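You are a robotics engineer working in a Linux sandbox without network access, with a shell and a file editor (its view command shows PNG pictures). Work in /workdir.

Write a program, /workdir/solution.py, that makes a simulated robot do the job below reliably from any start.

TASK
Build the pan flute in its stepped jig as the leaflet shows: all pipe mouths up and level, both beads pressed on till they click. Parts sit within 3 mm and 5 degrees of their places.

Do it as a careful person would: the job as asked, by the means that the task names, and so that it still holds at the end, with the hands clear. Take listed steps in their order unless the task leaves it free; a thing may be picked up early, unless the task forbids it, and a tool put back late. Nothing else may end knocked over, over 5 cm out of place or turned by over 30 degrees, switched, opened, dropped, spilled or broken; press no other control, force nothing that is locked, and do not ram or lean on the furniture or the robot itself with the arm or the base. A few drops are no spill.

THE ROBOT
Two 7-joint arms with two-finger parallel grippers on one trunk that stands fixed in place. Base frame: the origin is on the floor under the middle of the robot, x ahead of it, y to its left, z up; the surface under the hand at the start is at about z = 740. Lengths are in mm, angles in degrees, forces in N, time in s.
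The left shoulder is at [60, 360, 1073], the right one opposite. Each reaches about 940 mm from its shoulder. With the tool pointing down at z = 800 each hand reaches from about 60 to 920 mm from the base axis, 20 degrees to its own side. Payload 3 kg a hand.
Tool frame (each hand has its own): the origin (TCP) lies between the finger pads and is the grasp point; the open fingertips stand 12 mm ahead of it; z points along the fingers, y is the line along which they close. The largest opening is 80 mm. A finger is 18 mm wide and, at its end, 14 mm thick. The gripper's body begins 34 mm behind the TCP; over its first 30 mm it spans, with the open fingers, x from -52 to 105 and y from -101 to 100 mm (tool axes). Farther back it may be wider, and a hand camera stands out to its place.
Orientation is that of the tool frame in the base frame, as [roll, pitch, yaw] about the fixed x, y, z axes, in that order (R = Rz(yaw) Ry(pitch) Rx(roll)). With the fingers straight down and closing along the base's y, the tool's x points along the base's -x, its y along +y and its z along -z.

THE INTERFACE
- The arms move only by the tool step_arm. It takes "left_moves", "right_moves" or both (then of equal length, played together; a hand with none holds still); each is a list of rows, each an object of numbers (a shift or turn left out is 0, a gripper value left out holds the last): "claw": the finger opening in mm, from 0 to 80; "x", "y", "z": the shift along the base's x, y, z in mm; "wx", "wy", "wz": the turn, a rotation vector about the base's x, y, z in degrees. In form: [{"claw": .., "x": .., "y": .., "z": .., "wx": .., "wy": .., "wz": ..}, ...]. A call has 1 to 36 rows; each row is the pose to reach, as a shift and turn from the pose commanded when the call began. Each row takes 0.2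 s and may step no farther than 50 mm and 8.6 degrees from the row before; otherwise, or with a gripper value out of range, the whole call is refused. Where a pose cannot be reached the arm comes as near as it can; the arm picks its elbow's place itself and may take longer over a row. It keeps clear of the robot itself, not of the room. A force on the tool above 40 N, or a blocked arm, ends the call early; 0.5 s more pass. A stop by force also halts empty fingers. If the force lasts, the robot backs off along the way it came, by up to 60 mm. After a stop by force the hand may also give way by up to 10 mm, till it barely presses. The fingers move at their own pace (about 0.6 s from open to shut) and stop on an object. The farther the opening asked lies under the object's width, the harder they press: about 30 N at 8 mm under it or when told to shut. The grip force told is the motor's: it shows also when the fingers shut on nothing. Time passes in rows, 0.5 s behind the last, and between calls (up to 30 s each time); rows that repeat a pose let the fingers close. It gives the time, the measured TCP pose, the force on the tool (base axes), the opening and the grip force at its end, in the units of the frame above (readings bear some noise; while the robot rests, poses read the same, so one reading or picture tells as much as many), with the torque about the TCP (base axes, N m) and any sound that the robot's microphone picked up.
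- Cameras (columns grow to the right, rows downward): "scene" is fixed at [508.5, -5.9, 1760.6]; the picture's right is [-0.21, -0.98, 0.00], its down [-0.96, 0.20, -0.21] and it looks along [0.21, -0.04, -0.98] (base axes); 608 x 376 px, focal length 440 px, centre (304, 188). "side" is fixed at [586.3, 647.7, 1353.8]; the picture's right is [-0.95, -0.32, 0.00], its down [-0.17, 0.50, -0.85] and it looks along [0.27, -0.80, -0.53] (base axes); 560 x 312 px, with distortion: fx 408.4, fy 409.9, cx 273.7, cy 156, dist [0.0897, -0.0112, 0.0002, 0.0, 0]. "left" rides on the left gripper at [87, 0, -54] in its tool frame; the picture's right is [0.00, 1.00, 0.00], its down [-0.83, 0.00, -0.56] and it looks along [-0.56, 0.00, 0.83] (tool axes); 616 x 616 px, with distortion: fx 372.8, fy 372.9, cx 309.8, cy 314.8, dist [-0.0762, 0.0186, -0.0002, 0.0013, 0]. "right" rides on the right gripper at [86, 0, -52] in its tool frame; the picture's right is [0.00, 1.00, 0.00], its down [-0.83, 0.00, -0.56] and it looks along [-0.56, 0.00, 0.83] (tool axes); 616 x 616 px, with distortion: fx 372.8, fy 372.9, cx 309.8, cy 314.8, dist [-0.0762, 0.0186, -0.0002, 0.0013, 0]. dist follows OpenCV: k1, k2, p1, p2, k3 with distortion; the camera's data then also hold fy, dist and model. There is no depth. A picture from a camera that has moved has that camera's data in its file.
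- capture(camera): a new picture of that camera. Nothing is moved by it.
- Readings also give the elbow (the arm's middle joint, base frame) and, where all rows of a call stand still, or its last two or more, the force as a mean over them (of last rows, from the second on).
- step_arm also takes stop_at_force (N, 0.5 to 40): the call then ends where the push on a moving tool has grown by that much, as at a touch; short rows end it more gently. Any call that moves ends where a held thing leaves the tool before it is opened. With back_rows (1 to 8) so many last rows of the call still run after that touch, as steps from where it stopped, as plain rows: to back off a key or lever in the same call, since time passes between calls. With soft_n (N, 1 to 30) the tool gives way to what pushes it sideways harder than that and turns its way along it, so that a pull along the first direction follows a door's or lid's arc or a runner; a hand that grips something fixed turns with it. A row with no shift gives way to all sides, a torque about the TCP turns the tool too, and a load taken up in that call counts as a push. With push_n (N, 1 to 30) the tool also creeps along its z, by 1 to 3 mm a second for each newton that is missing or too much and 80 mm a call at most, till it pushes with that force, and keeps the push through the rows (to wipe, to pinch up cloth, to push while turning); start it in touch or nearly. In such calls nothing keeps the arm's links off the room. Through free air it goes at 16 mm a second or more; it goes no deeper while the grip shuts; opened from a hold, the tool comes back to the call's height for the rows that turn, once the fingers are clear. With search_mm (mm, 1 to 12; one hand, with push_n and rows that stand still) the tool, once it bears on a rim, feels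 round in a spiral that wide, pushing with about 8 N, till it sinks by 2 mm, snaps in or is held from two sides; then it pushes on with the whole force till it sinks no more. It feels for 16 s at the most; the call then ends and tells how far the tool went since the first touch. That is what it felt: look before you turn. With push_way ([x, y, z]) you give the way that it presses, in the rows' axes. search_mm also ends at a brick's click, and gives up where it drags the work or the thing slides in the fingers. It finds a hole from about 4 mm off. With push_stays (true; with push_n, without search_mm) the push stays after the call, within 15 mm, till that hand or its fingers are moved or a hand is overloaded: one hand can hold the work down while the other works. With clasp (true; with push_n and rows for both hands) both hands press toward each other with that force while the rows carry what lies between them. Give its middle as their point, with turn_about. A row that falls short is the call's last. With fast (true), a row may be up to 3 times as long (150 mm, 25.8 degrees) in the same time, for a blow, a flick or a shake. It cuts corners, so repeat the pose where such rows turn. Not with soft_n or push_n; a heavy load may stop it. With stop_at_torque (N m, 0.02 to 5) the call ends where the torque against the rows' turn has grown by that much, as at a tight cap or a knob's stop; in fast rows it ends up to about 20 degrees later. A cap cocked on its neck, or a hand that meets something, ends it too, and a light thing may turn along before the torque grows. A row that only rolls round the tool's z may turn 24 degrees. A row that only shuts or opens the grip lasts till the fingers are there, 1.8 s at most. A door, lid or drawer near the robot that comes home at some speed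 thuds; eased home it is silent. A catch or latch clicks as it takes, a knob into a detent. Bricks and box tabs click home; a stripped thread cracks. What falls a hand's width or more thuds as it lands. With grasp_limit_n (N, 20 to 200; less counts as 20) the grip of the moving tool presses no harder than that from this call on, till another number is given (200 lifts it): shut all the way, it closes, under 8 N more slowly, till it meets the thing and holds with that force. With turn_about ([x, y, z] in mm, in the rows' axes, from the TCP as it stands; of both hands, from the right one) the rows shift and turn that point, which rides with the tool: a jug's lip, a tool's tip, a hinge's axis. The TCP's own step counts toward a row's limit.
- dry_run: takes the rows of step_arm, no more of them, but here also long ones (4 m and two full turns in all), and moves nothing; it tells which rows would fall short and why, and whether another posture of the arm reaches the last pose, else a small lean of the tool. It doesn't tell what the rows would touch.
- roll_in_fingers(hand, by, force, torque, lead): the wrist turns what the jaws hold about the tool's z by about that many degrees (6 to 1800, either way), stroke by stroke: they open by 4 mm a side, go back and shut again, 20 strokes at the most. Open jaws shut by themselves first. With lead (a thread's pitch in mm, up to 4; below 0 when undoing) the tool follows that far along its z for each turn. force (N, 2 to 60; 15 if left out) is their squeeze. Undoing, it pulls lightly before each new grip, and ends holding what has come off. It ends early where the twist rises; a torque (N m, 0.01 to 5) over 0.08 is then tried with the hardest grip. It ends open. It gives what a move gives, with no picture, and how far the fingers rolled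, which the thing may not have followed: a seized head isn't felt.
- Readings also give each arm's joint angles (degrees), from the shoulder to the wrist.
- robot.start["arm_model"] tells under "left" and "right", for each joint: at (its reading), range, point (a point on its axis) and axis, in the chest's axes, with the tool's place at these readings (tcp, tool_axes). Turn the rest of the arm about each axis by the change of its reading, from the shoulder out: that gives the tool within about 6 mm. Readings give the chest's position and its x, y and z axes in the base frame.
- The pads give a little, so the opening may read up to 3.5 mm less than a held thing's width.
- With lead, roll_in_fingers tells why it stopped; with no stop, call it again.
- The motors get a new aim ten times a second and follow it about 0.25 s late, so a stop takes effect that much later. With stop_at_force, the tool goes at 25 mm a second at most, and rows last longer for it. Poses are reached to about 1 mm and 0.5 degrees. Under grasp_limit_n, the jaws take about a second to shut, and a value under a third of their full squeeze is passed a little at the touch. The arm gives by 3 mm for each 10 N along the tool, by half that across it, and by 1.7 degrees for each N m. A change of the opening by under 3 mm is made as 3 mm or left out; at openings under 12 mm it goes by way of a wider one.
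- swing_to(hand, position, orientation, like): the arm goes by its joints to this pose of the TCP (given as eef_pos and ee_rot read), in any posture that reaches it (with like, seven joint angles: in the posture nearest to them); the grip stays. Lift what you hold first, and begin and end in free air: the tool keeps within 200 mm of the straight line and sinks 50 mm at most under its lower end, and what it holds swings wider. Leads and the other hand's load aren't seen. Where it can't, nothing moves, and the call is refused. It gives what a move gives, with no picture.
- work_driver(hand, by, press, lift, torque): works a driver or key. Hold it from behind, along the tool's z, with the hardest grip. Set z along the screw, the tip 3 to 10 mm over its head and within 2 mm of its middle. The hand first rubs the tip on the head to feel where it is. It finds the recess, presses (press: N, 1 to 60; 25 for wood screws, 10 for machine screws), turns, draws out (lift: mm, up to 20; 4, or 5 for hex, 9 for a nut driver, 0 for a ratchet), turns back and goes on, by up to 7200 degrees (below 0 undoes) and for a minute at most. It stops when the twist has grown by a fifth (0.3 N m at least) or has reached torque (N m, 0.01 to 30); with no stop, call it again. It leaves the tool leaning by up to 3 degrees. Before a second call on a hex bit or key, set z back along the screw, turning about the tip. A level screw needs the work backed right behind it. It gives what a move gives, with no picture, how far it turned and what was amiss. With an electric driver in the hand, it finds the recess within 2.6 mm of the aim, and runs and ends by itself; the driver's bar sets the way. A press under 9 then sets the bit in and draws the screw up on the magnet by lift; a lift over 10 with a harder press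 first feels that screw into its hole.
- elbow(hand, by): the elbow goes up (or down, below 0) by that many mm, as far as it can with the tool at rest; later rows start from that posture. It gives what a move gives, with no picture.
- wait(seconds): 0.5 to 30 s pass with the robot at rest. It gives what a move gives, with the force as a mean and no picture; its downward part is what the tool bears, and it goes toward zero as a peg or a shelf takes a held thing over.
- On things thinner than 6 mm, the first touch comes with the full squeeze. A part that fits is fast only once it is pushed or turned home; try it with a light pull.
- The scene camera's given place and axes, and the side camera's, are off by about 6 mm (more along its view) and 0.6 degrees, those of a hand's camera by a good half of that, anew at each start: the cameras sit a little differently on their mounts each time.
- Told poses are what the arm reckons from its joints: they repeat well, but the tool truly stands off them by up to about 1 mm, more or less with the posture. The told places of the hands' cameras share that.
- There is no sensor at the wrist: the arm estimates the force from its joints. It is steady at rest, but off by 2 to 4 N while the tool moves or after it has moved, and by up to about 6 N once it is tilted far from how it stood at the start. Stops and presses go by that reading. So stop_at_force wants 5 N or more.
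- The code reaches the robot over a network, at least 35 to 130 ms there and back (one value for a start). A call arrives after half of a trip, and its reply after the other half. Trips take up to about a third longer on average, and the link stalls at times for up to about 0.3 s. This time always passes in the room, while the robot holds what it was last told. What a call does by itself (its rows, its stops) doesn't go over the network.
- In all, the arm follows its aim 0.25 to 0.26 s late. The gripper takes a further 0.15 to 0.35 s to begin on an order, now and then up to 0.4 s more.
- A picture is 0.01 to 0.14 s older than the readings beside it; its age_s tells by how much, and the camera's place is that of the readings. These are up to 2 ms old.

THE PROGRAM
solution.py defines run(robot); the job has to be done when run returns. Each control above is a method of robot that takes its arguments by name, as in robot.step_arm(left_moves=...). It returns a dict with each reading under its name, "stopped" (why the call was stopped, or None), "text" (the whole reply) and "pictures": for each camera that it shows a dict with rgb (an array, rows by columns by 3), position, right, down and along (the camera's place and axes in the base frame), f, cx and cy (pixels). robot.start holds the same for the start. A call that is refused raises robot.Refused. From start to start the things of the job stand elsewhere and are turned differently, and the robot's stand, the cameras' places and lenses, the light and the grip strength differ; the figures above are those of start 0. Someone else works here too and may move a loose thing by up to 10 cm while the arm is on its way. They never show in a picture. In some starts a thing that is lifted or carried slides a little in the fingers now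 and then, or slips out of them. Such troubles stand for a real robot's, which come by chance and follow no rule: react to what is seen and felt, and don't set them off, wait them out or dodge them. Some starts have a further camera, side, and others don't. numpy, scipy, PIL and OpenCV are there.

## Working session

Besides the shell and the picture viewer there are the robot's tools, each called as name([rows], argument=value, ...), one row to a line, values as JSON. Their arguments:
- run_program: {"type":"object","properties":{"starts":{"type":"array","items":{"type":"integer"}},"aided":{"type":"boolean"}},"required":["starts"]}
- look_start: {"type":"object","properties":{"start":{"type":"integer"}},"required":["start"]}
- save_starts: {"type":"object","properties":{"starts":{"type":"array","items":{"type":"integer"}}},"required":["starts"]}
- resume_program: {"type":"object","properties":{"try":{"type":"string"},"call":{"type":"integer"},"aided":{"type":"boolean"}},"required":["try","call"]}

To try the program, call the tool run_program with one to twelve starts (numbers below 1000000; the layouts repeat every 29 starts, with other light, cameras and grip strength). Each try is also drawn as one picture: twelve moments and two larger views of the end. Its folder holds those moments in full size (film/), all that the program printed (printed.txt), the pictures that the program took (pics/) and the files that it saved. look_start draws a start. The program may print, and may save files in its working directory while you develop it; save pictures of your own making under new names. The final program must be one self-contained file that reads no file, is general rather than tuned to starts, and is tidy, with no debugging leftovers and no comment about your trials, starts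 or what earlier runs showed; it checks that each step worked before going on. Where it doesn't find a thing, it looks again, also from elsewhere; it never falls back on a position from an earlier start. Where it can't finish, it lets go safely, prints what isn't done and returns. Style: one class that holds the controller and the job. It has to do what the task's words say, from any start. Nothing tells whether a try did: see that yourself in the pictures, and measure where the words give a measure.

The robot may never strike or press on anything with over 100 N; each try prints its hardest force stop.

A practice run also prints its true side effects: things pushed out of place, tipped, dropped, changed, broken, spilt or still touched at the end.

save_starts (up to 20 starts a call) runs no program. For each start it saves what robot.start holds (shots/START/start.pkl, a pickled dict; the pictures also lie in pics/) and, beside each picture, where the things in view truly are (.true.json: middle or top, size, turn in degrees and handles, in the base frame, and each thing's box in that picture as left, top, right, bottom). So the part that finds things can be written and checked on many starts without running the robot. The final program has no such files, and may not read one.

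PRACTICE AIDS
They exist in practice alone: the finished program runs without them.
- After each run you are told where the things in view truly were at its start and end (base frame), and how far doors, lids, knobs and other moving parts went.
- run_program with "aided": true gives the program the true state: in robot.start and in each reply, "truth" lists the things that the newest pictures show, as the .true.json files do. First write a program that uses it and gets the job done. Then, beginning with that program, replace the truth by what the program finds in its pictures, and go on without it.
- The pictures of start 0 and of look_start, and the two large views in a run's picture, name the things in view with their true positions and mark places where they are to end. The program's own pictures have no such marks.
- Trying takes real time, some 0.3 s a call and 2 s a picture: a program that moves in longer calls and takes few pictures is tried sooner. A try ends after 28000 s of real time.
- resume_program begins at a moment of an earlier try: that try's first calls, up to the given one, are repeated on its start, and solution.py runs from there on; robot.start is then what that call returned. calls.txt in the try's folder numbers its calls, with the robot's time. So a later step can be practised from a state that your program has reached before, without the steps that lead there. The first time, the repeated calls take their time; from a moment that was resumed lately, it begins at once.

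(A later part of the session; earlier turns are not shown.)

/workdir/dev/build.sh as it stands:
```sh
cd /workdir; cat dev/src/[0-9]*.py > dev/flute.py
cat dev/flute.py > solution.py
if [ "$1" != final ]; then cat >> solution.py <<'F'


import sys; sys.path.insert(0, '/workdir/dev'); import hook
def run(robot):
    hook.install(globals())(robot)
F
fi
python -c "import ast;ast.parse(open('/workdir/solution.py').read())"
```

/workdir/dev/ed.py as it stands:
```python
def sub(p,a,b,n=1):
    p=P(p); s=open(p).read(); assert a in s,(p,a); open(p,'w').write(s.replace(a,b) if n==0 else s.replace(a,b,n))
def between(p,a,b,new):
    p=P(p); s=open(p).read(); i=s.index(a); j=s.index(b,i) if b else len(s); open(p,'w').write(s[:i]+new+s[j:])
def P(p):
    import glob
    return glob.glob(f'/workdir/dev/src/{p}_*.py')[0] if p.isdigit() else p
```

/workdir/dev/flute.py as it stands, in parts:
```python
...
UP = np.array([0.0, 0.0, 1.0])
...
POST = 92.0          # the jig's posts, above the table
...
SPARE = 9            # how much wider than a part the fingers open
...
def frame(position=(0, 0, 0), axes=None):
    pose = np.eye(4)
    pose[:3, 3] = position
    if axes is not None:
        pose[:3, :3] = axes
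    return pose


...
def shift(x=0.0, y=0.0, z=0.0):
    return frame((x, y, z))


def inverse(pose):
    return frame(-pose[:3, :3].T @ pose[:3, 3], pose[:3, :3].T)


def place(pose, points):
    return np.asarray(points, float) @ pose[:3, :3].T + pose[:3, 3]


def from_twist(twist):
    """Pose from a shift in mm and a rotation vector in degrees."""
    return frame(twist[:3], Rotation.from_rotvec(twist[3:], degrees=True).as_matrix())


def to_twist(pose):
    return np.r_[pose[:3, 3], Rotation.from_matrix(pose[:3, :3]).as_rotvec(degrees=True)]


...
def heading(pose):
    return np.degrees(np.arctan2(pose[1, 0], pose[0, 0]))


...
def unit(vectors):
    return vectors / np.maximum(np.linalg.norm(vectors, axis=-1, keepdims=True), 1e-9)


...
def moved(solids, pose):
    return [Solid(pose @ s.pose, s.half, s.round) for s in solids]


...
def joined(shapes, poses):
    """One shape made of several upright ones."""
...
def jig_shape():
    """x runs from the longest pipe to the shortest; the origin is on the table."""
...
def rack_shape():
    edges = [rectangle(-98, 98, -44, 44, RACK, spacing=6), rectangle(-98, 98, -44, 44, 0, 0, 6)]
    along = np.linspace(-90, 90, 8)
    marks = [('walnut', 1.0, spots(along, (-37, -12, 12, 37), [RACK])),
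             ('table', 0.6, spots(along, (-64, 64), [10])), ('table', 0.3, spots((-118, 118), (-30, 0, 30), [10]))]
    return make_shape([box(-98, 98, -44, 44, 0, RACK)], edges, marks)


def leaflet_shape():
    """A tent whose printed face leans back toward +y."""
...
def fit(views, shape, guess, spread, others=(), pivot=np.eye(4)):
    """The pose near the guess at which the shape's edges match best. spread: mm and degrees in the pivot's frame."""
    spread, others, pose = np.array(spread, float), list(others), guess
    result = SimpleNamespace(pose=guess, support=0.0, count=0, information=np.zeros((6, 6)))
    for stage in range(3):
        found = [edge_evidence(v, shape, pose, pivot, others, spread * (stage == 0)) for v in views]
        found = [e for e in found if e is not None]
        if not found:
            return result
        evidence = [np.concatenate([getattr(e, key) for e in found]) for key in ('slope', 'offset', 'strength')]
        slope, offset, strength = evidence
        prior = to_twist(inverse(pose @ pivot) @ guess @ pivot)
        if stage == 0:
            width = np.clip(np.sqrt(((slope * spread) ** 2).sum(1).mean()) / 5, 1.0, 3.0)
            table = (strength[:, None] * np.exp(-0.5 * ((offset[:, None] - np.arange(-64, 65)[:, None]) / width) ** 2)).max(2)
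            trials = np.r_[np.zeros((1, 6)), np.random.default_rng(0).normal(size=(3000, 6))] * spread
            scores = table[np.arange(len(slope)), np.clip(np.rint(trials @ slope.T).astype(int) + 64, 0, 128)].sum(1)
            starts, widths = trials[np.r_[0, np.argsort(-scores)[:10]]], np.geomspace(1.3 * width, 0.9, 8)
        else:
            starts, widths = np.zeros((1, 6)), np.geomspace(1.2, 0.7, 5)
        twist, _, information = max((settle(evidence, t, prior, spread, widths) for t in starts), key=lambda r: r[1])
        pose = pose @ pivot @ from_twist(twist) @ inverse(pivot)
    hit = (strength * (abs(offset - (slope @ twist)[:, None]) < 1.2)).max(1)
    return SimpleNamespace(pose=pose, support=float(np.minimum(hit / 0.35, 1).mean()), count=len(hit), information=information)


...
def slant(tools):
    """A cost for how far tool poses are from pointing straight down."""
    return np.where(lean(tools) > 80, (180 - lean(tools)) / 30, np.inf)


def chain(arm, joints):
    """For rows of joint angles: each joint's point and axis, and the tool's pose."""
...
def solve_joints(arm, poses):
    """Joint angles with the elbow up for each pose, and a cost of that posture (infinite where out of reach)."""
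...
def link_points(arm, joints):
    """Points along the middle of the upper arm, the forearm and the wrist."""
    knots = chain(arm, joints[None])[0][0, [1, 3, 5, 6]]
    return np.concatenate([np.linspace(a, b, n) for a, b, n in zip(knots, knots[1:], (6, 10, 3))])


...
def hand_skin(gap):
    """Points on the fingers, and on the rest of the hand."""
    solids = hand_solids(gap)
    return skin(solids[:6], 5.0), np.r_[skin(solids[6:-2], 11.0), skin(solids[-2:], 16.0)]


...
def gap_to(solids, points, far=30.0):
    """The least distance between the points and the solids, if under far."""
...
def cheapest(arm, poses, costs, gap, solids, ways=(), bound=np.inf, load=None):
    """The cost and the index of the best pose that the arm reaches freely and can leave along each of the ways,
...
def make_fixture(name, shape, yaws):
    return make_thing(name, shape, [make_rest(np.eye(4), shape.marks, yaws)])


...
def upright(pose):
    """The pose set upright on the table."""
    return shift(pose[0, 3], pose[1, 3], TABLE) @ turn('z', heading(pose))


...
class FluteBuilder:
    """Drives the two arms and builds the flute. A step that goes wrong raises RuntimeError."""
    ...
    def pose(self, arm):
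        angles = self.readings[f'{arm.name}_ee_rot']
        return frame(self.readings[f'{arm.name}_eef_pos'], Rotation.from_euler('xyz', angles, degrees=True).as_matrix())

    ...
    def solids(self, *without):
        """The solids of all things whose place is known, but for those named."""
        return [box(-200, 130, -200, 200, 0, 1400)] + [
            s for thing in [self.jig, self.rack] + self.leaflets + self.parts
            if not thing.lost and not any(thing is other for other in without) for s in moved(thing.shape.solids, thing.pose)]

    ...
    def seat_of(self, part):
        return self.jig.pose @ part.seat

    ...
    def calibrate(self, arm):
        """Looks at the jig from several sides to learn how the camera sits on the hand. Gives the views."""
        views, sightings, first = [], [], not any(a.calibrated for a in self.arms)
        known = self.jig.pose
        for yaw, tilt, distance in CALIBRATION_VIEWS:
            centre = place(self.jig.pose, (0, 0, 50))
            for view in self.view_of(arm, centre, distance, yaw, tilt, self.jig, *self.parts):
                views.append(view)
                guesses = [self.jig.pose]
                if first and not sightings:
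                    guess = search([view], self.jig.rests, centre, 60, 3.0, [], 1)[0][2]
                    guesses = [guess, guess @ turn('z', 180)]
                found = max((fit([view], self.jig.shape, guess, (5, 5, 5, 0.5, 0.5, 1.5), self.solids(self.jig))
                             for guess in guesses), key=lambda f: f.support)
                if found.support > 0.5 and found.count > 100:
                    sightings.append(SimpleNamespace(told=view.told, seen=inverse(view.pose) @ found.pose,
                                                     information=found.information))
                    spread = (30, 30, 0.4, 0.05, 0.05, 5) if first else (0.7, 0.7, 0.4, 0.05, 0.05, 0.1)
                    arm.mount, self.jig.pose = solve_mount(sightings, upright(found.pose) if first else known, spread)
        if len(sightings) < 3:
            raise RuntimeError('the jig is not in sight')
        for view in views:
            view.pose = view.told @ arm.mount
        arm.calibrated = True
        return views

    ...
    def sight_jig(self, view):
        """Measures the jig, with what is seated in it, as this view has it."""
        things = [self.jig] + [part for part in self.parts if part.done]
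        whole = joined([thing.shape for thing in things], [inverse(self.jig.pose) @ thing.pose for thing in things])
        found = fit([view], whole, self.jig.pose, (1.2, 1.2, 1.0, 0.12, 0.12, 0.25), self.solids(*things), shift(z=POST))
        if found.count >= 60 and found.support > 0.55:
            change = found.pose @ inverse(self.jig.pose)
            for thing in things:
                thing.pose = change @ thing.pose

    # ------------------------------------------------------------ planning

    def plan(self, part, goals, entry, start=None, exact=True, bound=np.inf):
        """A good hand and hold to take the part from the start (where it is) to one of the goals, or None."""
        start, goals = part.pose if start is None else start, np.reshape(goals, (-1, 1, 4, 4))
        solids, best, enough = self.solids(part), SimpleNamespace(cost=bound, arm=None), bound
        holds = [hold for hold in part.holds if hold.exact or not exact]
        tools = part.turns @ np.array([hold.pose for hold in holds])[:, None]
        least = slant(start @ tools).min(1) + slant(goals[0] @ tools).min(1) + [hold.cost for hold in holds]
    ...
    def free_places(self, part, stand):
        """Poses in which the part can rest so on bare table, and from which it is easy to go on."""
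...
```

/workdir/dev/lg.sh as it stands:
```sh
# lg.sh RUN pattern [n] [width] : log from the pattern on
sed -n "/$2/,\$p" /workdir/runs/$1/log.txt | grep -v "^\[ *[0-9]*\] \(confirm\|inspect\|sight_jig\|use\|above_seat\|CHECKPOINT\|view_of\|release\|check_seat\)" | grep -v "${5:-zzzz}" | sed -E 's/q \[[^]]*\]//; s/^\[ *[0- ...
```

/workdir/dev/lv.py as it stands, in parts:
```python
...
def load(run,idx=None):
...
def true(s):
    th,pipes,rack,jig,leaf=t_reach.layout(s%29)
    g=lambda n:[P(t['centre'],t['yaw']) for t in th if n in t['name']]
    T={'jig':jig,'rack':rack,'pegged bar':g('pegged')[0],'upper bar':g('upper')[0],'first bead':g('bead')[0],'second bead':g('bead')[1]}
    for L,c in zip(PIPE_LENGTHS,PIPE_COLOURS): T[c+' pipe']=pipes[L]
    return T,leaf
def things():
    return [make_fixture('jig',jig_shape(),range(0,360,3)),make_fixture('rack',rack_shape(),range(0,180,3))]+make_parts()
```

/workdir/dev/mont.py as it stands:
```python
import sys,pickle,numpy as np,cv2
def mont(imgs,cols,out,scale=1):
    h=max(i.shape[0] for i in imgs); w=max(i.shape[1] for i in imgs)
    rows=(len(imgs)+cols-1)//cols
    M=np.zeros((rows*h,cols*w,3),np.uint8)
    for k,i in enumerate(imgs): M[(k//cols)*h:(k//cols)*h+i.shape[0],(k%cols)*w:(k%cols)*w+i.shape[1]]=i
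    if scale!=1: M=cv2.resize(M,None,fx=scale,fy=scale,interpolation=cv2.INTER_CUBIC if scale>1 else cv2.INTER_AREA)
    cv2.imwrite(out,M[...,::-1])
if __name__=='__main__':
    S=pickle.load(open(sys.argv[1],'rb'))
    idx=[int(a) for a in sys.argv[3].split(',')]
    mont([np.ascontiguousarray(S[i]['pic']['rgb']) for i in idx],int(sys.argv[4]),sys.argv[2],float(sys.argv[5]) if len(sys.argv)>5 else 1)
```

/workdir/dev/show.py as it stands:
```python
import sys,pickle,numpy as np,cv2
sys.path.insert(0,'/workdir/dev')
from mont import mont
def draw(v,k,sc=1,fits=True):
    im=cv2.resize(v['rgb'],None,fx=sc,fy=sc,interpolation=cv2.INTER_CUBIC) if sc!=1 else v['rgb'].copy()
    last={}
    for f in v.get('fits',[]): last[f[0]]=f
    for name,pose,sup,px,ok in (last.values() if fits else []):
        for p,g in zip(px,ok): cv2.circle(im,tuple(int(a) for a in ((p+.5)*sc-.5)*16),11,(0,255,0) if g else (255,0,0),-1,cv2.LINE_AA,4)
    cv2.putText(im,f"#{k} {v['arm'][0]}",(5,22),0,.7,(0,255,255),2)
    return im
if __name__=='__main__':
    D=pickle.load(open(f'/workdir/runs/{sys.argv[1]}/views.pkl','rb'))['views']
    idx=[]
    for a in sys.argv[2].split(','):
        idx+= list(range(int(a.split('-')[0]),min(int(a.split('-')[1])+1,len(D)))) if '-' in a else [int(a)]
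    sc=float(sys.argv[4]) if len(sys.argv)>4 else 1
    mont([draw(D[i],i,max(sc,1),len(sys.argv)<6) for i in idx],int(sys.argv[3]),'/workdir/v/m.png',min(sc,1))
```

View /workdir/v/m.png

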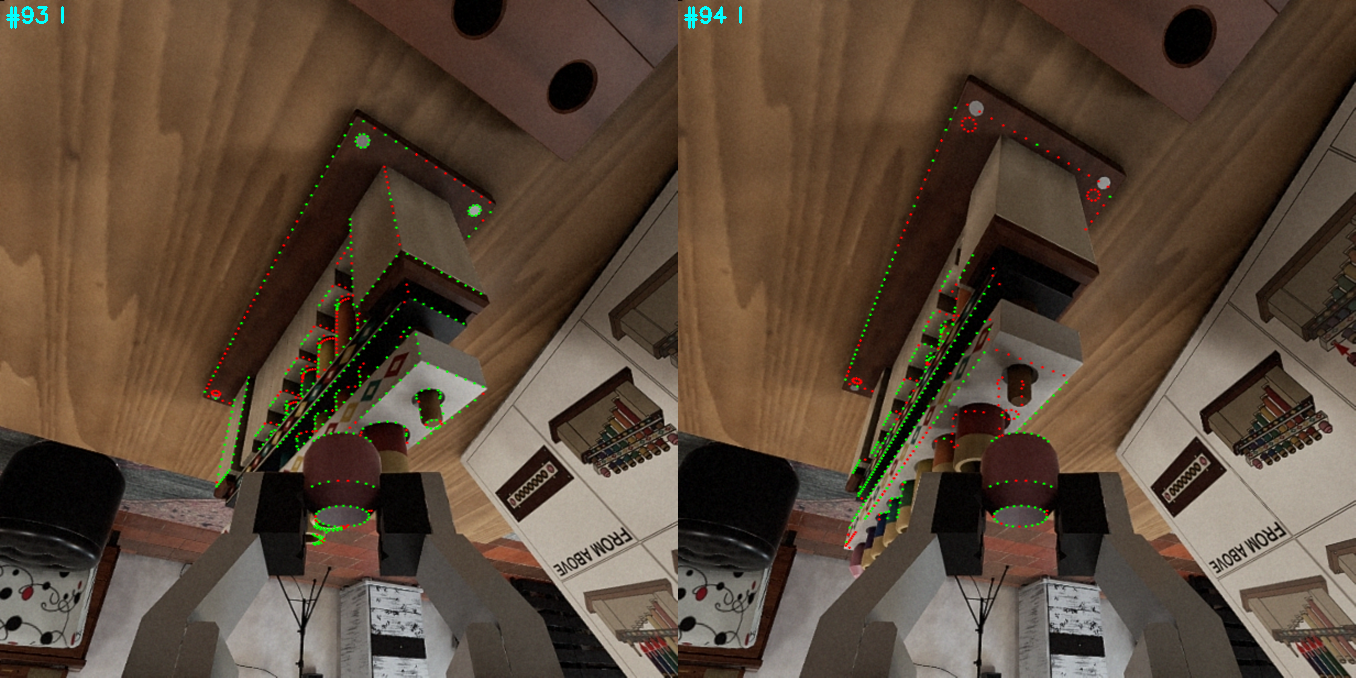

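```bash
cd /workdir; cat > /tmp/a.py <<'E'
import sys; sys.path.insert(0,'/workdir/dev')
from lv import *
np.set_printoptions(suppress=True,precision=2)
D,V=load('017_start104',list(range(71,120)))
T,leaf=true(104); J=jig_shape(); R=rack_shape()
print(T['jig'][:3,3], T['rack'][:3,3])
for v in V:
    oth=[s for n,p in v.d['things'].items() if p is not None and n not in('jig','rack','second bead') for s in moved(next(t for t in things() if t.name==n).shape.solids,p)]
    f=fit([v],J,T['jig'],(6,6,2,.3,.3,1.5),oth); g=fit([v],R,T['rack'],(6,6,1,.1,.1,1.5),oth)
    print(v.id,v.d['arm'][0],'jig',round(f.support,2),f.count,to_twist(inverse(T['jig'])@f.pose),'rack',round(g.support,2),g.count,to_twist(inverse(T['rack'])@g.pose)[[0,1,2,5]], 'est',to_twist(inverse(T['jig'])@v.d['things']['jig']))
E
python /tmp/a.py
```

```text
[ 765. -135.  740.] [710.  70. 740.]
71 r jig 0.76 188 [ 0.75 -0.52  0.89 -0.12  0.06  0.25] rack 0.97 54 [-0.41 -0.5   0.46  0.08] est [ 1.05  0.03 -0.55 -0.27 -0.14  0.17]
72 r jig 0.84 218 [ 0.29  0.33  0.14 -0.04  0.16  0.21] rack 1.0 70 [-0.25 -0.17  1.11  0.07] est [ 0.87 -0.43  0.21 -0.36 -0.05  0.21]
73 r jig 0.83 201 [ 0.83 -0.06  0.04 -0.1   0.02  0.14] rack 0.95 65 [-0.64 -1.    0.81  0.02] est [ 0.78  0.17  0.38 -0.3   0.19  0.23]
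74 r jig 0.79 212 [ 0.72  0.05 -0.23 -0.18 -0.    0.08] rack 1.0 62 [-0.18 -0.75  0.53 -0.15] est [ 0.78  0.17  0.38 -0.3   0.19  0.23]
75 l jig 0.85 268 [ 3.53  1.11 -2.41 -0.32  0.01  0.02] rack 0.77 138 [ 1.6  -3.76 -1.12 -0.03] est [ 1.97 -0.    0.95 -0.29  0.22  0.09]
76 l jig 0.8 249 [ 3.2   0.95 -2.75 -0.34 -0.04 -0.02] rack 0.88 138 [ 1.55 -3.58 -0.91 -0.19] est [ 1.86 -0.1   0.96 -0.28  0.21  0.09]
77 l jig 0.79 210 [ 2.39  0.13 -1.8  -0.05 -0.03 -0.11] rack 0.93 122 [ 0.1  -3.26 -1.95 -0.29] est [ 1.99 -0.07  0.96 -0.28  0.21  0.09]
78 l jig 0.86 240 [ 2.22  2.68 -0.13 -0.19  0.17  0.36] rack 0.83 138 [ 3.08 -3.73 -0.21  0.3 ] est [ 1.95 -0.42  0.92 -0.28  0.19  0.07]
79 l jig 0.9 237 [ 4.39 -0.26 -0.25 -0.07  0.35  0.03] rack 0.67 124 [-0.29 -6.46 -1.03  0.12] est [ 2.07  0.02  0.91 -0.29  0.18  0.04]
80 l jig 0.0 0 [0. 0. 0. 0. 0. 0.] rack 0.83 28 [ 4.45  2.82  0.15 -0.05] est [ 2.18 -0.23  1.02 -0.28  0.17  0.04]
81 l jig 0.88 133 [ 1.65  0.16 -0.62 -0.23  0.11 -0.18] rack 0.83 124 [ 1.08 -4.61 -1.38 -0.01] est [ 2.18 -0.23  1.02 -0.28  0.17  0.04]
82 l jig 0.71 158 [ 1.39  2.22 -0.9  -0.3  -0.42 -0.05] rack 0.81 92 [ 2.33 -1.32 -1.55 -0.16] est [ 2.18 -0.23  1.02 -0.28  0.17  0.04]
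83 l jig 0.85 148 [ 7.33 -0.42 -3.81  0.17  0.23  0.02] rack 0.87 93 [-0.03 -5.6  -1.2  -0.19] est [ 2.18 -0.23  1.02 -0.28  0.17  0.04]
84 l jig 0.82 16 [-2.96  1.7   0.4   0.02  0.   -0.92] rack 0.9 46 [ 3.69  1.76 -0.55 -0.04] est [ 2.18 -0.23  1.02 -0.28  0.17  0.04]
85 l jig 0.0 0 [0. 0. 0. 0. 0. 0.] rack 0.83 26 [ 5.61  2.79  0.21 -0.22] est [ 2.18 -0.23  1.02 -0.28  0.17  0.04]
86 l jig 0.88 133 [ 1.57  1.11 -0.1  -0.23  0.12 -0.04] rack 0.87 124 [ 1.77 -4.71 -1.26  0.03] est [ 2.18 -0.23  1.02 -0.28  0.17  0.04]
87 l jig 0.72 158 [ 1.07  2.09 -0.75 -0.28 -0.4  -0.07] rack 0.8 92 [ 2.46 -0.95 -1.48 -0.2 ] est [ 2.18 -0.23  1.02 -0.28  0.17  0.04]
88 l jig 0.88 148 [ 7.49 -0.47 -3.84  0.14  0.19  0.03] rack 0.87 93 [ 0.07 -5.55 -1.2  -0.21] est [ 2.18 -0.23  1.02 -0.28  0.17  0.04]
89 l jig 0.76 17 [-2.71  1.94  0.46  0.01  0.   -0.86] rack 0.91 45 [ 3.83  1.56 -0.49 -0.02] est [ 2.18 -0.23  1.02 -0.28  0.17  0.04]
90 l jig 0.0 0 [0. 0. 0. 0. 0. 0.] rack 0.79 27 [ 4.6   2.02  0.15 -0.19] est [ 2.18 -0.23  1.02 -0.28  0.17  0.04]
91 l jig 0.0 0 [0. 0. 0. 0. 0. 0.] rack 0.9 17 [ 4.99  2.99  0.71 -0.38] est [ 2.18 -0.23  1.02 -0.28  0.17  0.04]
92 l jig 0.0 0 [0. 0. 0. 0. 0. 0.] rack 0.8 27 [ 4.45  2.09  0.15 -0.16] est [ 2.18 -0.23  1.02 -0.28  0.17  0.04]
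93 l jig 0.78 228 [ 4.8   2.24 -1.24 -0.07  0.25  0.14] rack 0.9 26 [ 1.64 -5.13  0.04  0.16] est [ 2.18 -0.23  1.02 -0.28  0.17  0.04]
94 l jig 0.86 233 [ 5.18  1.78 -1.13 -0.02  0.26  0.01] rack 0.96 20 [ 1.72 -5.36  0.03  0.  ] est [ 0.83  0.8   0.97 -0.11  0.11 -0.05]
95 l jig 0.81 227 [ 5.2   1.47 -1.47 -0.14  0.31  0.  ] rack 0.97 17 [ 1.48 -5.27  0.02 -0.1 ] est [ 1.84  0.86  1.39 -0.19  0.   -0.06]
96 l jig 0.85 228 [ 5.16  1.18 -1.64 -0.16  0.27 -0.02] rack 0.9 25 [ 1.29 -4.91  0.01 -0.57] est [ 1.84  0.86  1.39 -0.19  0.   -0.06]
97 l jig 0.81 241 [ 4.26  0.68 -2.2  -0.08  0.34  0.04] rack 0.6 124 [ 1.18 -5.76 -1.37  0.02] est [ 1.84  0.86  1.39 -0.19  0.   -0.06]
98 l jig 0.85 230 [ 1.63  2.21 -2.25 -0.43 -0.2  -0.  ] rack 0.9 138 [ 2.76 -1.89 -1.75 -0.35] est [ 1.84  0.86  1.39 -0.19  0.   -0.06]
99 l jig 0.85 192 [ 4.95 -0.13 -0.43  0.02  0.37 -0.05] rack 0.75 34 [ 0.12 -5.64  0.05 -0.15] est [ 1.84  0.86  1.39 -0.19  0.   -0.06]
100 l jig 0.85 186 [ 1.49  3.54 -0.16 -0.48 -0.15  0.09] rack 0.92 94 [ 3.21 -1.4  -0.14 -0.27] est [ 1.84  0.86  1.39 -0.19  0.   -0.06]
101 l jig 0.79 180 [ 0.7  -3.   -2.13  0.04 -0.16 -0.07] rack 0.91 136 [-2.33 -1.46 -3.23  0.03] est [ 1.84  0.86  1.39 -0.19  0.   -0.06]
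102 l jig 0.76 179 [ 1.63 -3.28 -2.56  0.17 -0.05 -0.15] rack 0.84 123 [-3.11 -2.65 -1.66 -0.18] est [ 1.84  0.86  1.39 -0.19  0.   -0.06]
103 l jig 0.91 99 [ 4.43  2.18  0.76 -0.1   0.21 -0.13] rack 0.0 0 [0. 0. 0. 0.] est [ 1.84  0.86  1.39 -0.19  0.   -0.06]
104 l jig 0.88 120 [ 3.26  3.37  1.52 -0.27  0.16 -0.  ] rack 0.0 0 [0. 0. 0. 0.] est [ 1.84  0.86  1.39 -0.19  0.   -0.06]
105 l jig 0.8 256 [ 5.15  0.85 -1.97  0.03  0.07 -0.01] rack 0.52 92 [ 0.98 -5.5  -0.78  0.14] est [ 1.84  0.86  1.39 -0.19  0.   -0.06]
106 l jig 0.77 269 [ 3.27  0.39 -1.86 -0.21  0.01 -0.02] rack 0.87 138 [ 1.23 -3.83 -1.07 -0.11] est [ 1.84  0.86  1.39 -0.19  0.   -0.06]
107 l jig 0.92 95 [ 5.1   2.32  0.59 -0.1   0.15 -0.21] rack 0.0 0 [0. 0. 0. 0.] est [ 1.84  0.86  1.39 -0.19  0.   -0.06]
108 l jig 0.88 119 [ 3.55  3.43  1.25 -0.26  0.08 -0.16] rack 0.0 0 [0. 0. 0. 0.] est [ 1.84  0.86  1.39 -0.19  0.   -0.06]
109 l jig 0.78 244 [ 5.86  0.34 -1.39 -0.05  0.08  0.02] rack 0.0 0 [0. 0. 0. 0.] est [ 1.84  0.86  1.39 -0.19  0.   -0.06]
110 l jig 0.82 238 [ 4.43  2.45 -1.55 -0.28  0.13  0.03] rack 0.93 31 [-0.   -4.31  0.08 -0.06] est [ 1.84  0.86  1.39 -0.19  0.   -0.06]
111 l jig 0.8 234 [ 4.3   2.63 -1.32 -0.24  0.1  -0.03] rack 0.94 31 [-0.   -4.13  0.09 -0.06] est [ 1.84  0.86  1.39 -0.19  0.   -0.06]
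112 l jig 0.77 245 [ 5.62  0.39 -1.33 -0.07  0.13 -0.  ] rack 0.0 0 [0. 0. 0. 0.] est [ 1.84  0.86  1.39 -0.19  0.   -0.06]
113 l jig 0.89 199 [ 4.94  0.81 -1.19 -0.01  0.37 -0.15] rack 0.66 50 [ 0.87 -6.1  -0.1   0.07] est [ 1.84  0.86  1.39 -0.19  0.   -0.06]
114 l jig 0.82 217 [ 4.74  2.27 -0.93 -0.14  0.27  0.04] rack 0.54 53 [ 2.08 -5.74 -0.12  0.03] est [ 1.84  0.86  1.39 -0.19  0.   -0.06]
115 l jig 0.85 191 [ 5.54 -0.09 -0.23  0.01  0.31 -0.06] rack 0.83 34 [ 0.16 -6.22  0.05 -0.21] est [ 1.84  0.86  1.39 -0.19  0.   -0.06]
116 l jig 0.84 186 [ 1.28  3.21 -0.67 -0.53 -0.11 -0.01] rack 0.9 92 [ 3.12 -1.21 -0.37 -0.4 ] est [ 1.84  0.86  1.39 -0.19  0.   -0.06]
117 r jig 0.75 108 [ 0.72  2.45 -0.55 -0.47  0.01  0.85] rack 0.97 95 [ 0.48 -0.78  0.43  0.2 ] est [ 1.84  0.86  1.39 -0.19  0.   -0.06]
118 r jig 0.69 242 [ 0.59  0.24 -0.19 -0.   -0.05  0.1 ] rack 0.96 124 [-0.   -0.07 -0.7   0.15] est [ 1.84  0.86  1.39 -0.19  0.   -0.06]
119 r jig 0.71 228 [ 0.23  0.65 -0.27  0.09  0.05  0.04] rack 0.93 114 [ 0.2  -0.28  0.34  0.04] est [ 1.84  0.86  1.39 -0.19  0.   -0.06]
```

```bash
cd /workdir; sh dev/lg.sh 017_start4 "install pegged" 32 220; python dev/show.py 017_start4 5-7 3 0.7
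```

```text
install pegged bar
fetch pegged bar
plan pegged bar [513.6 -65.2 832.1] 16
topple pegged bar
topple -> False 0.0s
move_aside pegged bar
plan pegged bar [357.6 -63.2 740.5] 0
plan -> 
free_places pegged bar [0. 0. 0.]
plan pegged bar [[513.6 -65.2 832.1]] 16 [ 603.5 -170.2 740. ]
plan pegged bar [[513.6 -65.2 832.1]] 16 [ 603.5 -170.2 740. ]
plan pegged bar [[513.6 -65.2 832.1]] 16 [ 678.5 -175.2 740. ]
plan pegged bar [[513.6 -65.2 832.1]] 16 [ 678.5 -175.2 740. ]
plan pegged bar [[513.6 -65.2 832.1]] 16 [ 528.5 -165.2 740. ]
plan pegged bar [[513.6 -65.2 832.1]] 16 [ 528.5 -165.2 740. ]
plan pegged bar [[513.6 -65.2 832.1]] 16 [ 468.5 -160.2 740. ]
plan pegged bar [[513.6 -65.2 832.1]] 16 [ 468.5 -160.2 740. ]
plan pegged bar [[513.6 -65.2 832.1]] 16 [513.5 24.8 740. ]
plan pegged bar [[513.6 -65.2 832.1]] 16 [513.5 24.8 740. ]
plan pegged bar [[513.6 -65.2 832.1]] 16 [443.5 29.8 740. ]
plan pegged bar [[513.6 -65.2 832.1]] 16 [443.5 29.8 740. ]
plan pegged bar [[513.6 -65.2 832.1]] 16 [338.5 -55.2 740. ]
plan -> 
plan pegged bar [[513.6 -65.2 832.1]] 16 [338.5 -55.2 740. ]
plan -> 
plan pegged bar [[513.6 -65.2 832.1]] 16 [ 738.5 -180.2 740. ]
plan -> 
plan pegged bar [[513.6 -65.2 832.1]] 16 [ 738.5 -180.2 740. ]
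plan -> 
plan pegged bar [[513.6 -65.2 832.1]] 16 [433.5 49.8 740. ]
plan -> 
plan pegged bar [[513.6 -65.2 832.1]] 16 [433.5 49.8 740. ]
```

View /workdir/v/m.png

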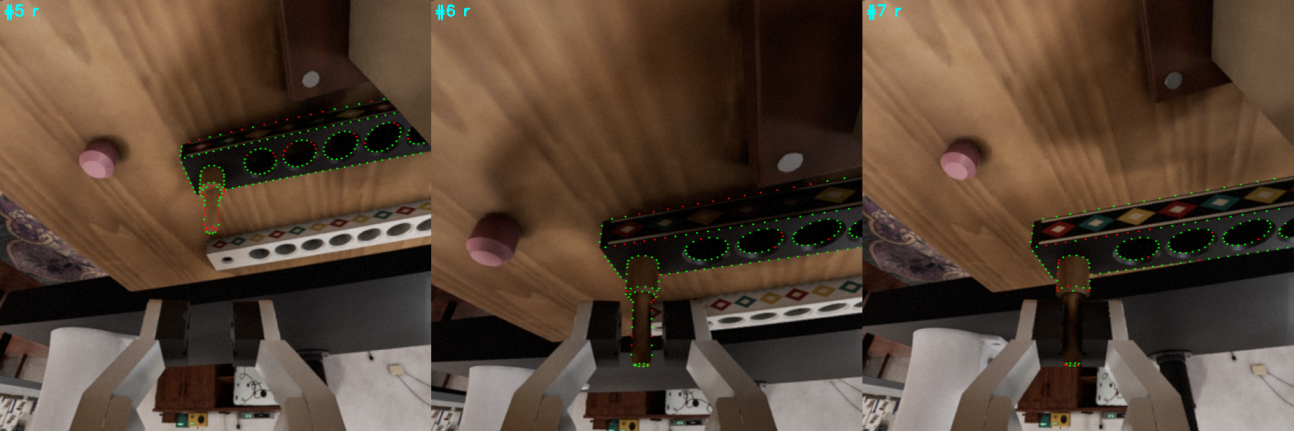

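```bash
cd /workdir; sh dev/lg.sh 017_start4 "pick pegged" 36 220 "plan"; sed -n '/free_places ->/p' runs/017_start4/log.txt | head -3
```

```text
pick pegged bar 
park left
travel right [362.7 26.7 841.5] 16
 play r n=29 claw=16 t=48.8 at [362.7 27.3 841.3] err [ 0. 0.6 -0.2 -0.1 0. -0.2] F [-0.6, 0.0, -0.6] gap 15.8 0.0 
 look #5
 fit pegged bar [5] sup 0.78 n 230 at [358.4 -62.9 739.6] 86.8 d [ 0.77 0.24 -0.89 -0.2 -0.08 0.02] 0.0s
 play r n=1 t=49.7 at [362.7 26.9 830.5] err [-0.6 -0.2 -1. 0.1 0.2 -0.2] F [-0.7, -1.3, 0.8] gap 15.8 0.0 
 play r n=10 {'saf': 8} t=52.4 at [363.1 27.3 785.4] err [-0.2 0.2 0.1 0.1 0.1 -0.2] F [-0.6, 0.3, 0.8] gap 15.8 0.2 
 look #6
 fit pegged bar [6] sup 0.79 n 189 at [358.5 -63. 739.8] 87.0 d [ 0.04 -0.07 0.17 0.01 -0.17 0.13] 0.0s
 play r n=3 claw=0 t=54.1 at [363.2 27.2 785.5] err [-0.1 0.1 0.2 0.1 0.1 -0.2] F [-0.4, 0.5, 1.1] gap 6.7 39.5 
 play r n=5 t=55.7 at [362.9 27. 840.2] err [-0.4 -0.1 -0.3 0.2 0.1 -0.2] F [-1.1, -0.8, -1.1] gap 6.7 40.4 
 look #7
 fit pegged bar [7] sup 0.83 n 166 at [357.7 -63.1 794.1] 86.7 d [-0.02 0.24 0.11 0.18 0.03 0.22] 0.0s
 fit pegged bar [7] sup 0.83 n 163 at [357.7 -63. 794.1] 86.7 d [-0.03 0.21 0.19 0.11 0.01 0.23] 0.0s
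set_down right [..]
travel right [ 828.7 -180.2 819.1]
travel RAISED no clear way for the hand
set_down RAISED no clear way for the hand
move_aside RAISED no clear way for the hand
fetch RAISED no clear way for the hand
TROUBLE no clear way for the hand
 play r n=5 t=57.7 at [363. 27.4 895. ] err [-0.3 0.3 -0.2 -0.3 -0.1 -0.2] F [0.7, -0.2, -1.7] gap 6.7 40.3 
empty_hand right
free_places pegged bar [0. 0. 0.]
free_places -> [..] 2.2s
set_down right [..]
travel right [ 828.7 -180.2 819.1]
travel RAISED no clear way for the hand
set_down RAISED no clear way for the hand
TROUBLE no clear way for the hand
 play r n=5 t=61.6 at [363.3 27.4 949.6] err [-0. 0.3 -0.4 -0.1 -0. -0.3] F [-0.5, -0.1, -1.7] gap 6.7 40.0 
free_places pegged bar [ 0. 7. 14.]
free_places -> [..] 0.9s
set_down right [..]
set_down RAISED there is no place to set the pegged bar down
[   54] free_places -> [..] 3.1s
[   89] free_places -> [..] 2.2s
[   96] free_places -> [..] 0.9s
```

```bash
cd /workdir; python - <<'E'
import sys; sys.path.insert(0,'dev')
from ed import sub, between
sub('30',"pose = pose @ pivot @ from_twist(twist) @ inverse(pivot)","pose = from_twist(to_twist(pose @ pivot @ from_twist(twist) @ inverse(pivot)))")
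between('70',"        things = [self.jig] + [part for part in self.parts if part.done]","    # ------------------------------------------------------------ planning",'''        done = [part for part in self.parts if part.done]
        whole = joined([thing.shape for thing in [self.jig] + done], [np.eye(4)] + [part.seat for part in done])
        found = fit([view], whole, self.jig.pose, (1.2, 1.2, 1.0, 0.12, 0.12, 0.25), self.solids(self.jig, *done), shift(z=POST))
        if found.count >= 60 and found.support > 0.55:
            self.jig.pose = found.pose
            for part in done:
                part.pose = self.seat_of(part)

''')
sub('70',"upright(found.pose) if first else known, spread)","upright(found.pose if first else known), spread)")
E
sh dev/build.sh
cat > dev/ck.py <<'E'
import sys,glob,pickle,types; sys.path.insert(0,'/workdir/dev')
import numpy as np; np.set_printoptions(suppress=True,precision=1,linewidth=200)
import flute; from flute import *
def ck(path):
    st=pickle.load(open('/workdir/runs/'+path,'rb'))
    b=FluteBuilder(types.SimpleNamespace(start=st['start'],Refused=KeyError)); b.readings=st['readings']; b.unseen=[]; vars(b).update(st['own'])
    for t,d in zip([b.jig,b.rack]+b.parts,st['things']): vars(t).update(d)
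    for p in st['leaflets']:
        l=make_fixture('leaflet',leaflet_shape(),[0]); l.pose=p; l.lost=False; b.leaflets.append(l)
    for a,d in zip(b.arms,st['arms']): vars(a).update(d); a.held=next((p for p in b.parts if p.name==d['held']),None)
    return b
E
grep CHECKP runs/017_start4/log.txt | head -5; sed -n 1,200p dev/t_dry.py | head -70
```

```text
[   42] CHECKPOINT 13 free_bead first bead
[   43] CHECKPOINT 13 free_bead second bead
[   43] CHECKPOINT 13 advance pegged bar
[   86] CHECKPOINT 22 advance pegged bar
[   96] CHECKPOINT 23 advance pegged bar
"""Runs the job's decisions with the handling stubbed out, on saved surveys."""
from t_survey import *
def dry(s,ims,change=None):
    b=FluteBuilder(types.SimpleNamespace(start=start(s),Refused=KeyError)); S=pickle.load(open(f'/workdir/dev/surveys/{s}.pkl','rb')); T,_=true(s)
    for t,p in zip([b.jig,b.rack]+b.parts,S['poses']): t.pose=T[t.name] if p is None else p; t.lost=False
    for p in S['leaflets']:
        l=make_fixture('leaflet',leaflet_shape(),[0]); l.pose=p; l.lost=False; b.leaflets.append(l)
    b.bare,b.ground,b.unseen=S['bare'],S['ground'],[]
    for a in b.arms: a.calibrated=a.parked=True
    if change: change(b)
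    o=[]; t0=[time.time()]
    def say(x):
        dt=time.time()-t0[0]; t0[0]=time.time(); o.append(x+(f'({dt:.0f}s)' if dt>3 else ''))
    def J(p): return str(place(inverse(b.jig.pose),p[:3,3] if p.ndim==2 else p)[:2].round().astype(int).tolist()).replace(' ','')
    def pick(part,plan):
        a=plan.arm; say(part.name[:3]+':'+desc(part,plan)); a.held,a.grip,a.width=part,inverse(plan.hold.pose),plan.hold.width
        b.readings[a.name+'_finger_gap']=a.width
        for x in b.arms: x.parked=x is not a
    def seat(a): a.held.pose=b.seat_of(a.held); a.held.clicked=True; a.held=None
    def set_down(a,places):
        part=a.held; tools=(np.reshape(places,(-1,1,4,4))@part.turns@inverse(a.grip)).reshape(-1,4,4)
        _,k=cheapest(a,shift(z=3)@tools,slant(tools),a.width+SPARE,b.solids(part),[30*UP]); goal=tools[k]@a.grip
        ims.append(top(b,f'{s} {part.name}',moved(part.shape.solids,goal))); say(f'->{J(goal)}lean{lean(goal):.0f}/{len(places)}')
        if part.kind=='bead' and lean(goal)>50: goal=shift(*middle(part,goal)[:2],TABLE)@turn('z',np.degrees(np.arctan2(goal[1,2],goal[0,2]))+90)@resting(part.shape,90)
        part.pose=goal; a.held=None
    def push(plan):
        say(f'p{plan.cost:.0f}')
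        for p in b.parts:
            if p.lost and p.kind=='bar': p.pose=shift(*(middle(p)+.55*plan.way)[:2],TABLE)@turn('z',heading(p.pose))
    rt=b.plan_raking
    def rake_target(a,bead):
        t=rt(a,bead); say(f'rake{J(bead.pose)}>'+''.join(map(J,t))+(' e%.1f'%b.effort(bead,shift(*t[-1][:2],TABLE)) if t else '')); return t
    def seek(p): p.lost=False
    b.pick,b.seat,b.set_down,b.push,b.plan_raking,b.seek=pick,seat,set_down,push,rake_target,seek
    b.survey=lambda r:None; b.look=lambda a:None; b.inspect=lambda a,v:None; b.confirm=lambda *a:True; b.rise=lambda *a:None
    t1=time.time(); b.build(); print(s,*o,'OK' if all(p.done for p in b.parts) else f'FAILED {b.trouble}',round(time.time()-t1),flush=True)
if __name__=='__main__':
    ims=[]
    for s in sys.argv[2:]: dry(int(s),ims)
    if ims: mont(ims,4,sys.argv[1],.7)
```

```bash
cd /workdir; cat > /tmp/a.py <<'E'
import sys; sys.path.insert(0,'/workdir/dev')
from ck import *
import time
b=ck('017_start4/ck_022.pkl'); a=b.arms[1]; part=a.held
places=b.free_places(part,part.stands[0]); print(len(places),[ (p[:2,3],round(heading(p))) for p in places])
tools=(np.reshape(places,(-1,1,4,4))@part.turns@inverse(a.grip)).reshape(-1,4,4)
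_,best=cheapest(a,shift(z=3)@tools,slant(tools),a.width+SPARE,b.solids(part),[30*UP])
goal=shift(z=33)@tools[best]; print(goal, (tools[best]@a.grip)[:3,3])
start=np.array(b.readings['right_joint angles']); end=solve_joints(a,goal)[0][0]; print(start,end)
pts=np.concatenate(hand_skin(7)+(b.load(a),)); S=b.solids(part)
print([l.pose[:3,3] for l in b.leaflets])
for lift in (0,90,220,300):
    def raised(pose,height):
        back=unit((a.points[0]-pose[:3,3])*(1,1,0)); poses=[frame(k*back+max(height-pose[2,3],0)*UP)@pose for k in range(0,240,30)]
        j,c=solve_joints(a,poses); return j[np.argmin(c+np.arange(len(poses)))]
    here=chain(a,start[None])[2][0]
    kn=[start]+[raised(p,max(here[2,3],goal[2,3])+lift) for p in (here,goal)]+[end]
    print(lift,[chain(a,k[None])[2][0,:3,3] for k in kn])
    for x,y in zip(kn,kn[1:]):
        J=np.linspace(x,y,12); print('   ',[ (round(gap_to(S,place(p,pts))),round(gap_to(S,link_points(a,j),100)-68)) for p,j in zip(chain(a,J)[2],J)])
E
python /tmp/a.py
```

```text
6 [(array([ 738.5, -180.2]), -180), (array([ 738.5, -180.2]), 0), (array([433.5,  49.8]), -150), (array([433.5,  49.8]), 30), (array([488.5,  79.8]), -150), (array([488.5,  79.8]), 30)]
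[[  -0.2   -1.     0.1  828.7]
 [  -0.9    0.3    0.3 -180.2]
 [  -0.3    0.    -1.   819.1]
 [   0.     0.     0.     1. ]] [ 738.5 -180.2  740. ]
[ -12.3   19.8   60.1  134.4   -4.3   42.5 -110.9] [  6.9  59.8   5.9  65.   12.9  49.3 -73.4]
[array([ 493.7, -328.9,  743.1])]
0 [array([362.6,  26.9, 894.8]), array([362.6,  26.9, 894.8]), array([ 828.7, -180.2,  894.8]), array([ 828.7, -180.2,  819.1])]
    [(30, 32), (30, 32), (30, 32), (30, 32), (30, 32), (30, 32), (30, 27), (30, 20), (30, 14), (30, 8), (30, 2), (30, -3)]
    [(30, -3), (16, 11), (19, 21), (21, 30), (30, 32), (30, 32), (23, 32), (22, 32), (-6, 32), (13, 32), (30, 32), (30, 32)]
    [(30, 32), (30, 32), (30, 32), (30, 32), (30, 32), (30, 32), (30, 32), (30, 32), (30, 32), (30, 32), (30, 32), (30, 32)]
90 [array([362.6,  26.9, 894.8]), array([362.6,  26.9, 984.8]), array([ 828.7, -180.2,  984.8]), array([ 828.7, -180.2,  819.1])]
    [(30, 32), (30, 32), (30, 32), (30, 32), (30, 30), (30, 21), (30, 14), (30, 7), (30, 1), (30, -5), (30, -9), (30, -11)]
    [(30, -11), (30, 4), (30, 15), (30, 27), (30, 32), (30, 32), (30, 32), (30, 32), (30, 32), (30, 32), (30, 32), (30, 32)]
    [(30, 32), (30, 32), (30, 32), (30, 32), (30, 32), (30, 32), (30, 32), (30, 32), (30, 32), (30, 32), (30, 32), (30, 32)]
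220 [array([362.6,  26.9, 894.8]), array([ 362.6,   26.9, 1114.8]), array([ 799.5, -187.1, 1114.8]), array([ 828.7, -180.2,  819.1])]
    [(30, 32), (30, 32), (30, 32), (30, 32), (30, 23), (30, 14), (30, 5), (30, -3), (30, -9), (30, -12), (30, -12), (30, -15)]
    [(30, -15), (30, -1), (30, 12), (30, 23), (30, 32), (30, 32), (30, 32), (30, 32), (30, 32), (30, 32), (30, 32), (30, 32)]
    [(30, 32), (30, 32), (30, 32), (30, 32), (30, 32), (30, 32), (30, 32), (30, 32), (30, 32), (30, 32), (30, 32), (30, 32)]
300 [array([362.6,  26.9, 894.8]), array([ 362.6,   26.9, 1194.8]), array([ 770.3, -193.9, 1194.8]), array([ 828.7, -180.2,  819.1])]
    [(30, 32), (30, 32), (30, 32), (30, 32), (30, 23), (30, 13), (30, 5), (30, -3), (30, -9), (30, -11), (30, -12), (30, -14)]
    [(30, -14), (30, 1), (30, 11), (30, 24), (30, 32), (30, 32), (30, 32), (30, 32), (30, 32), (30, 32), (30, 32), (30, 32)]
    [(30, 32), (30, 32), (30, 32), (30, 32), (30, 32), (30, 32), (30, 32), (30, 32), (30, 32), (30, 32), (30, 32), (30, 32)]
```

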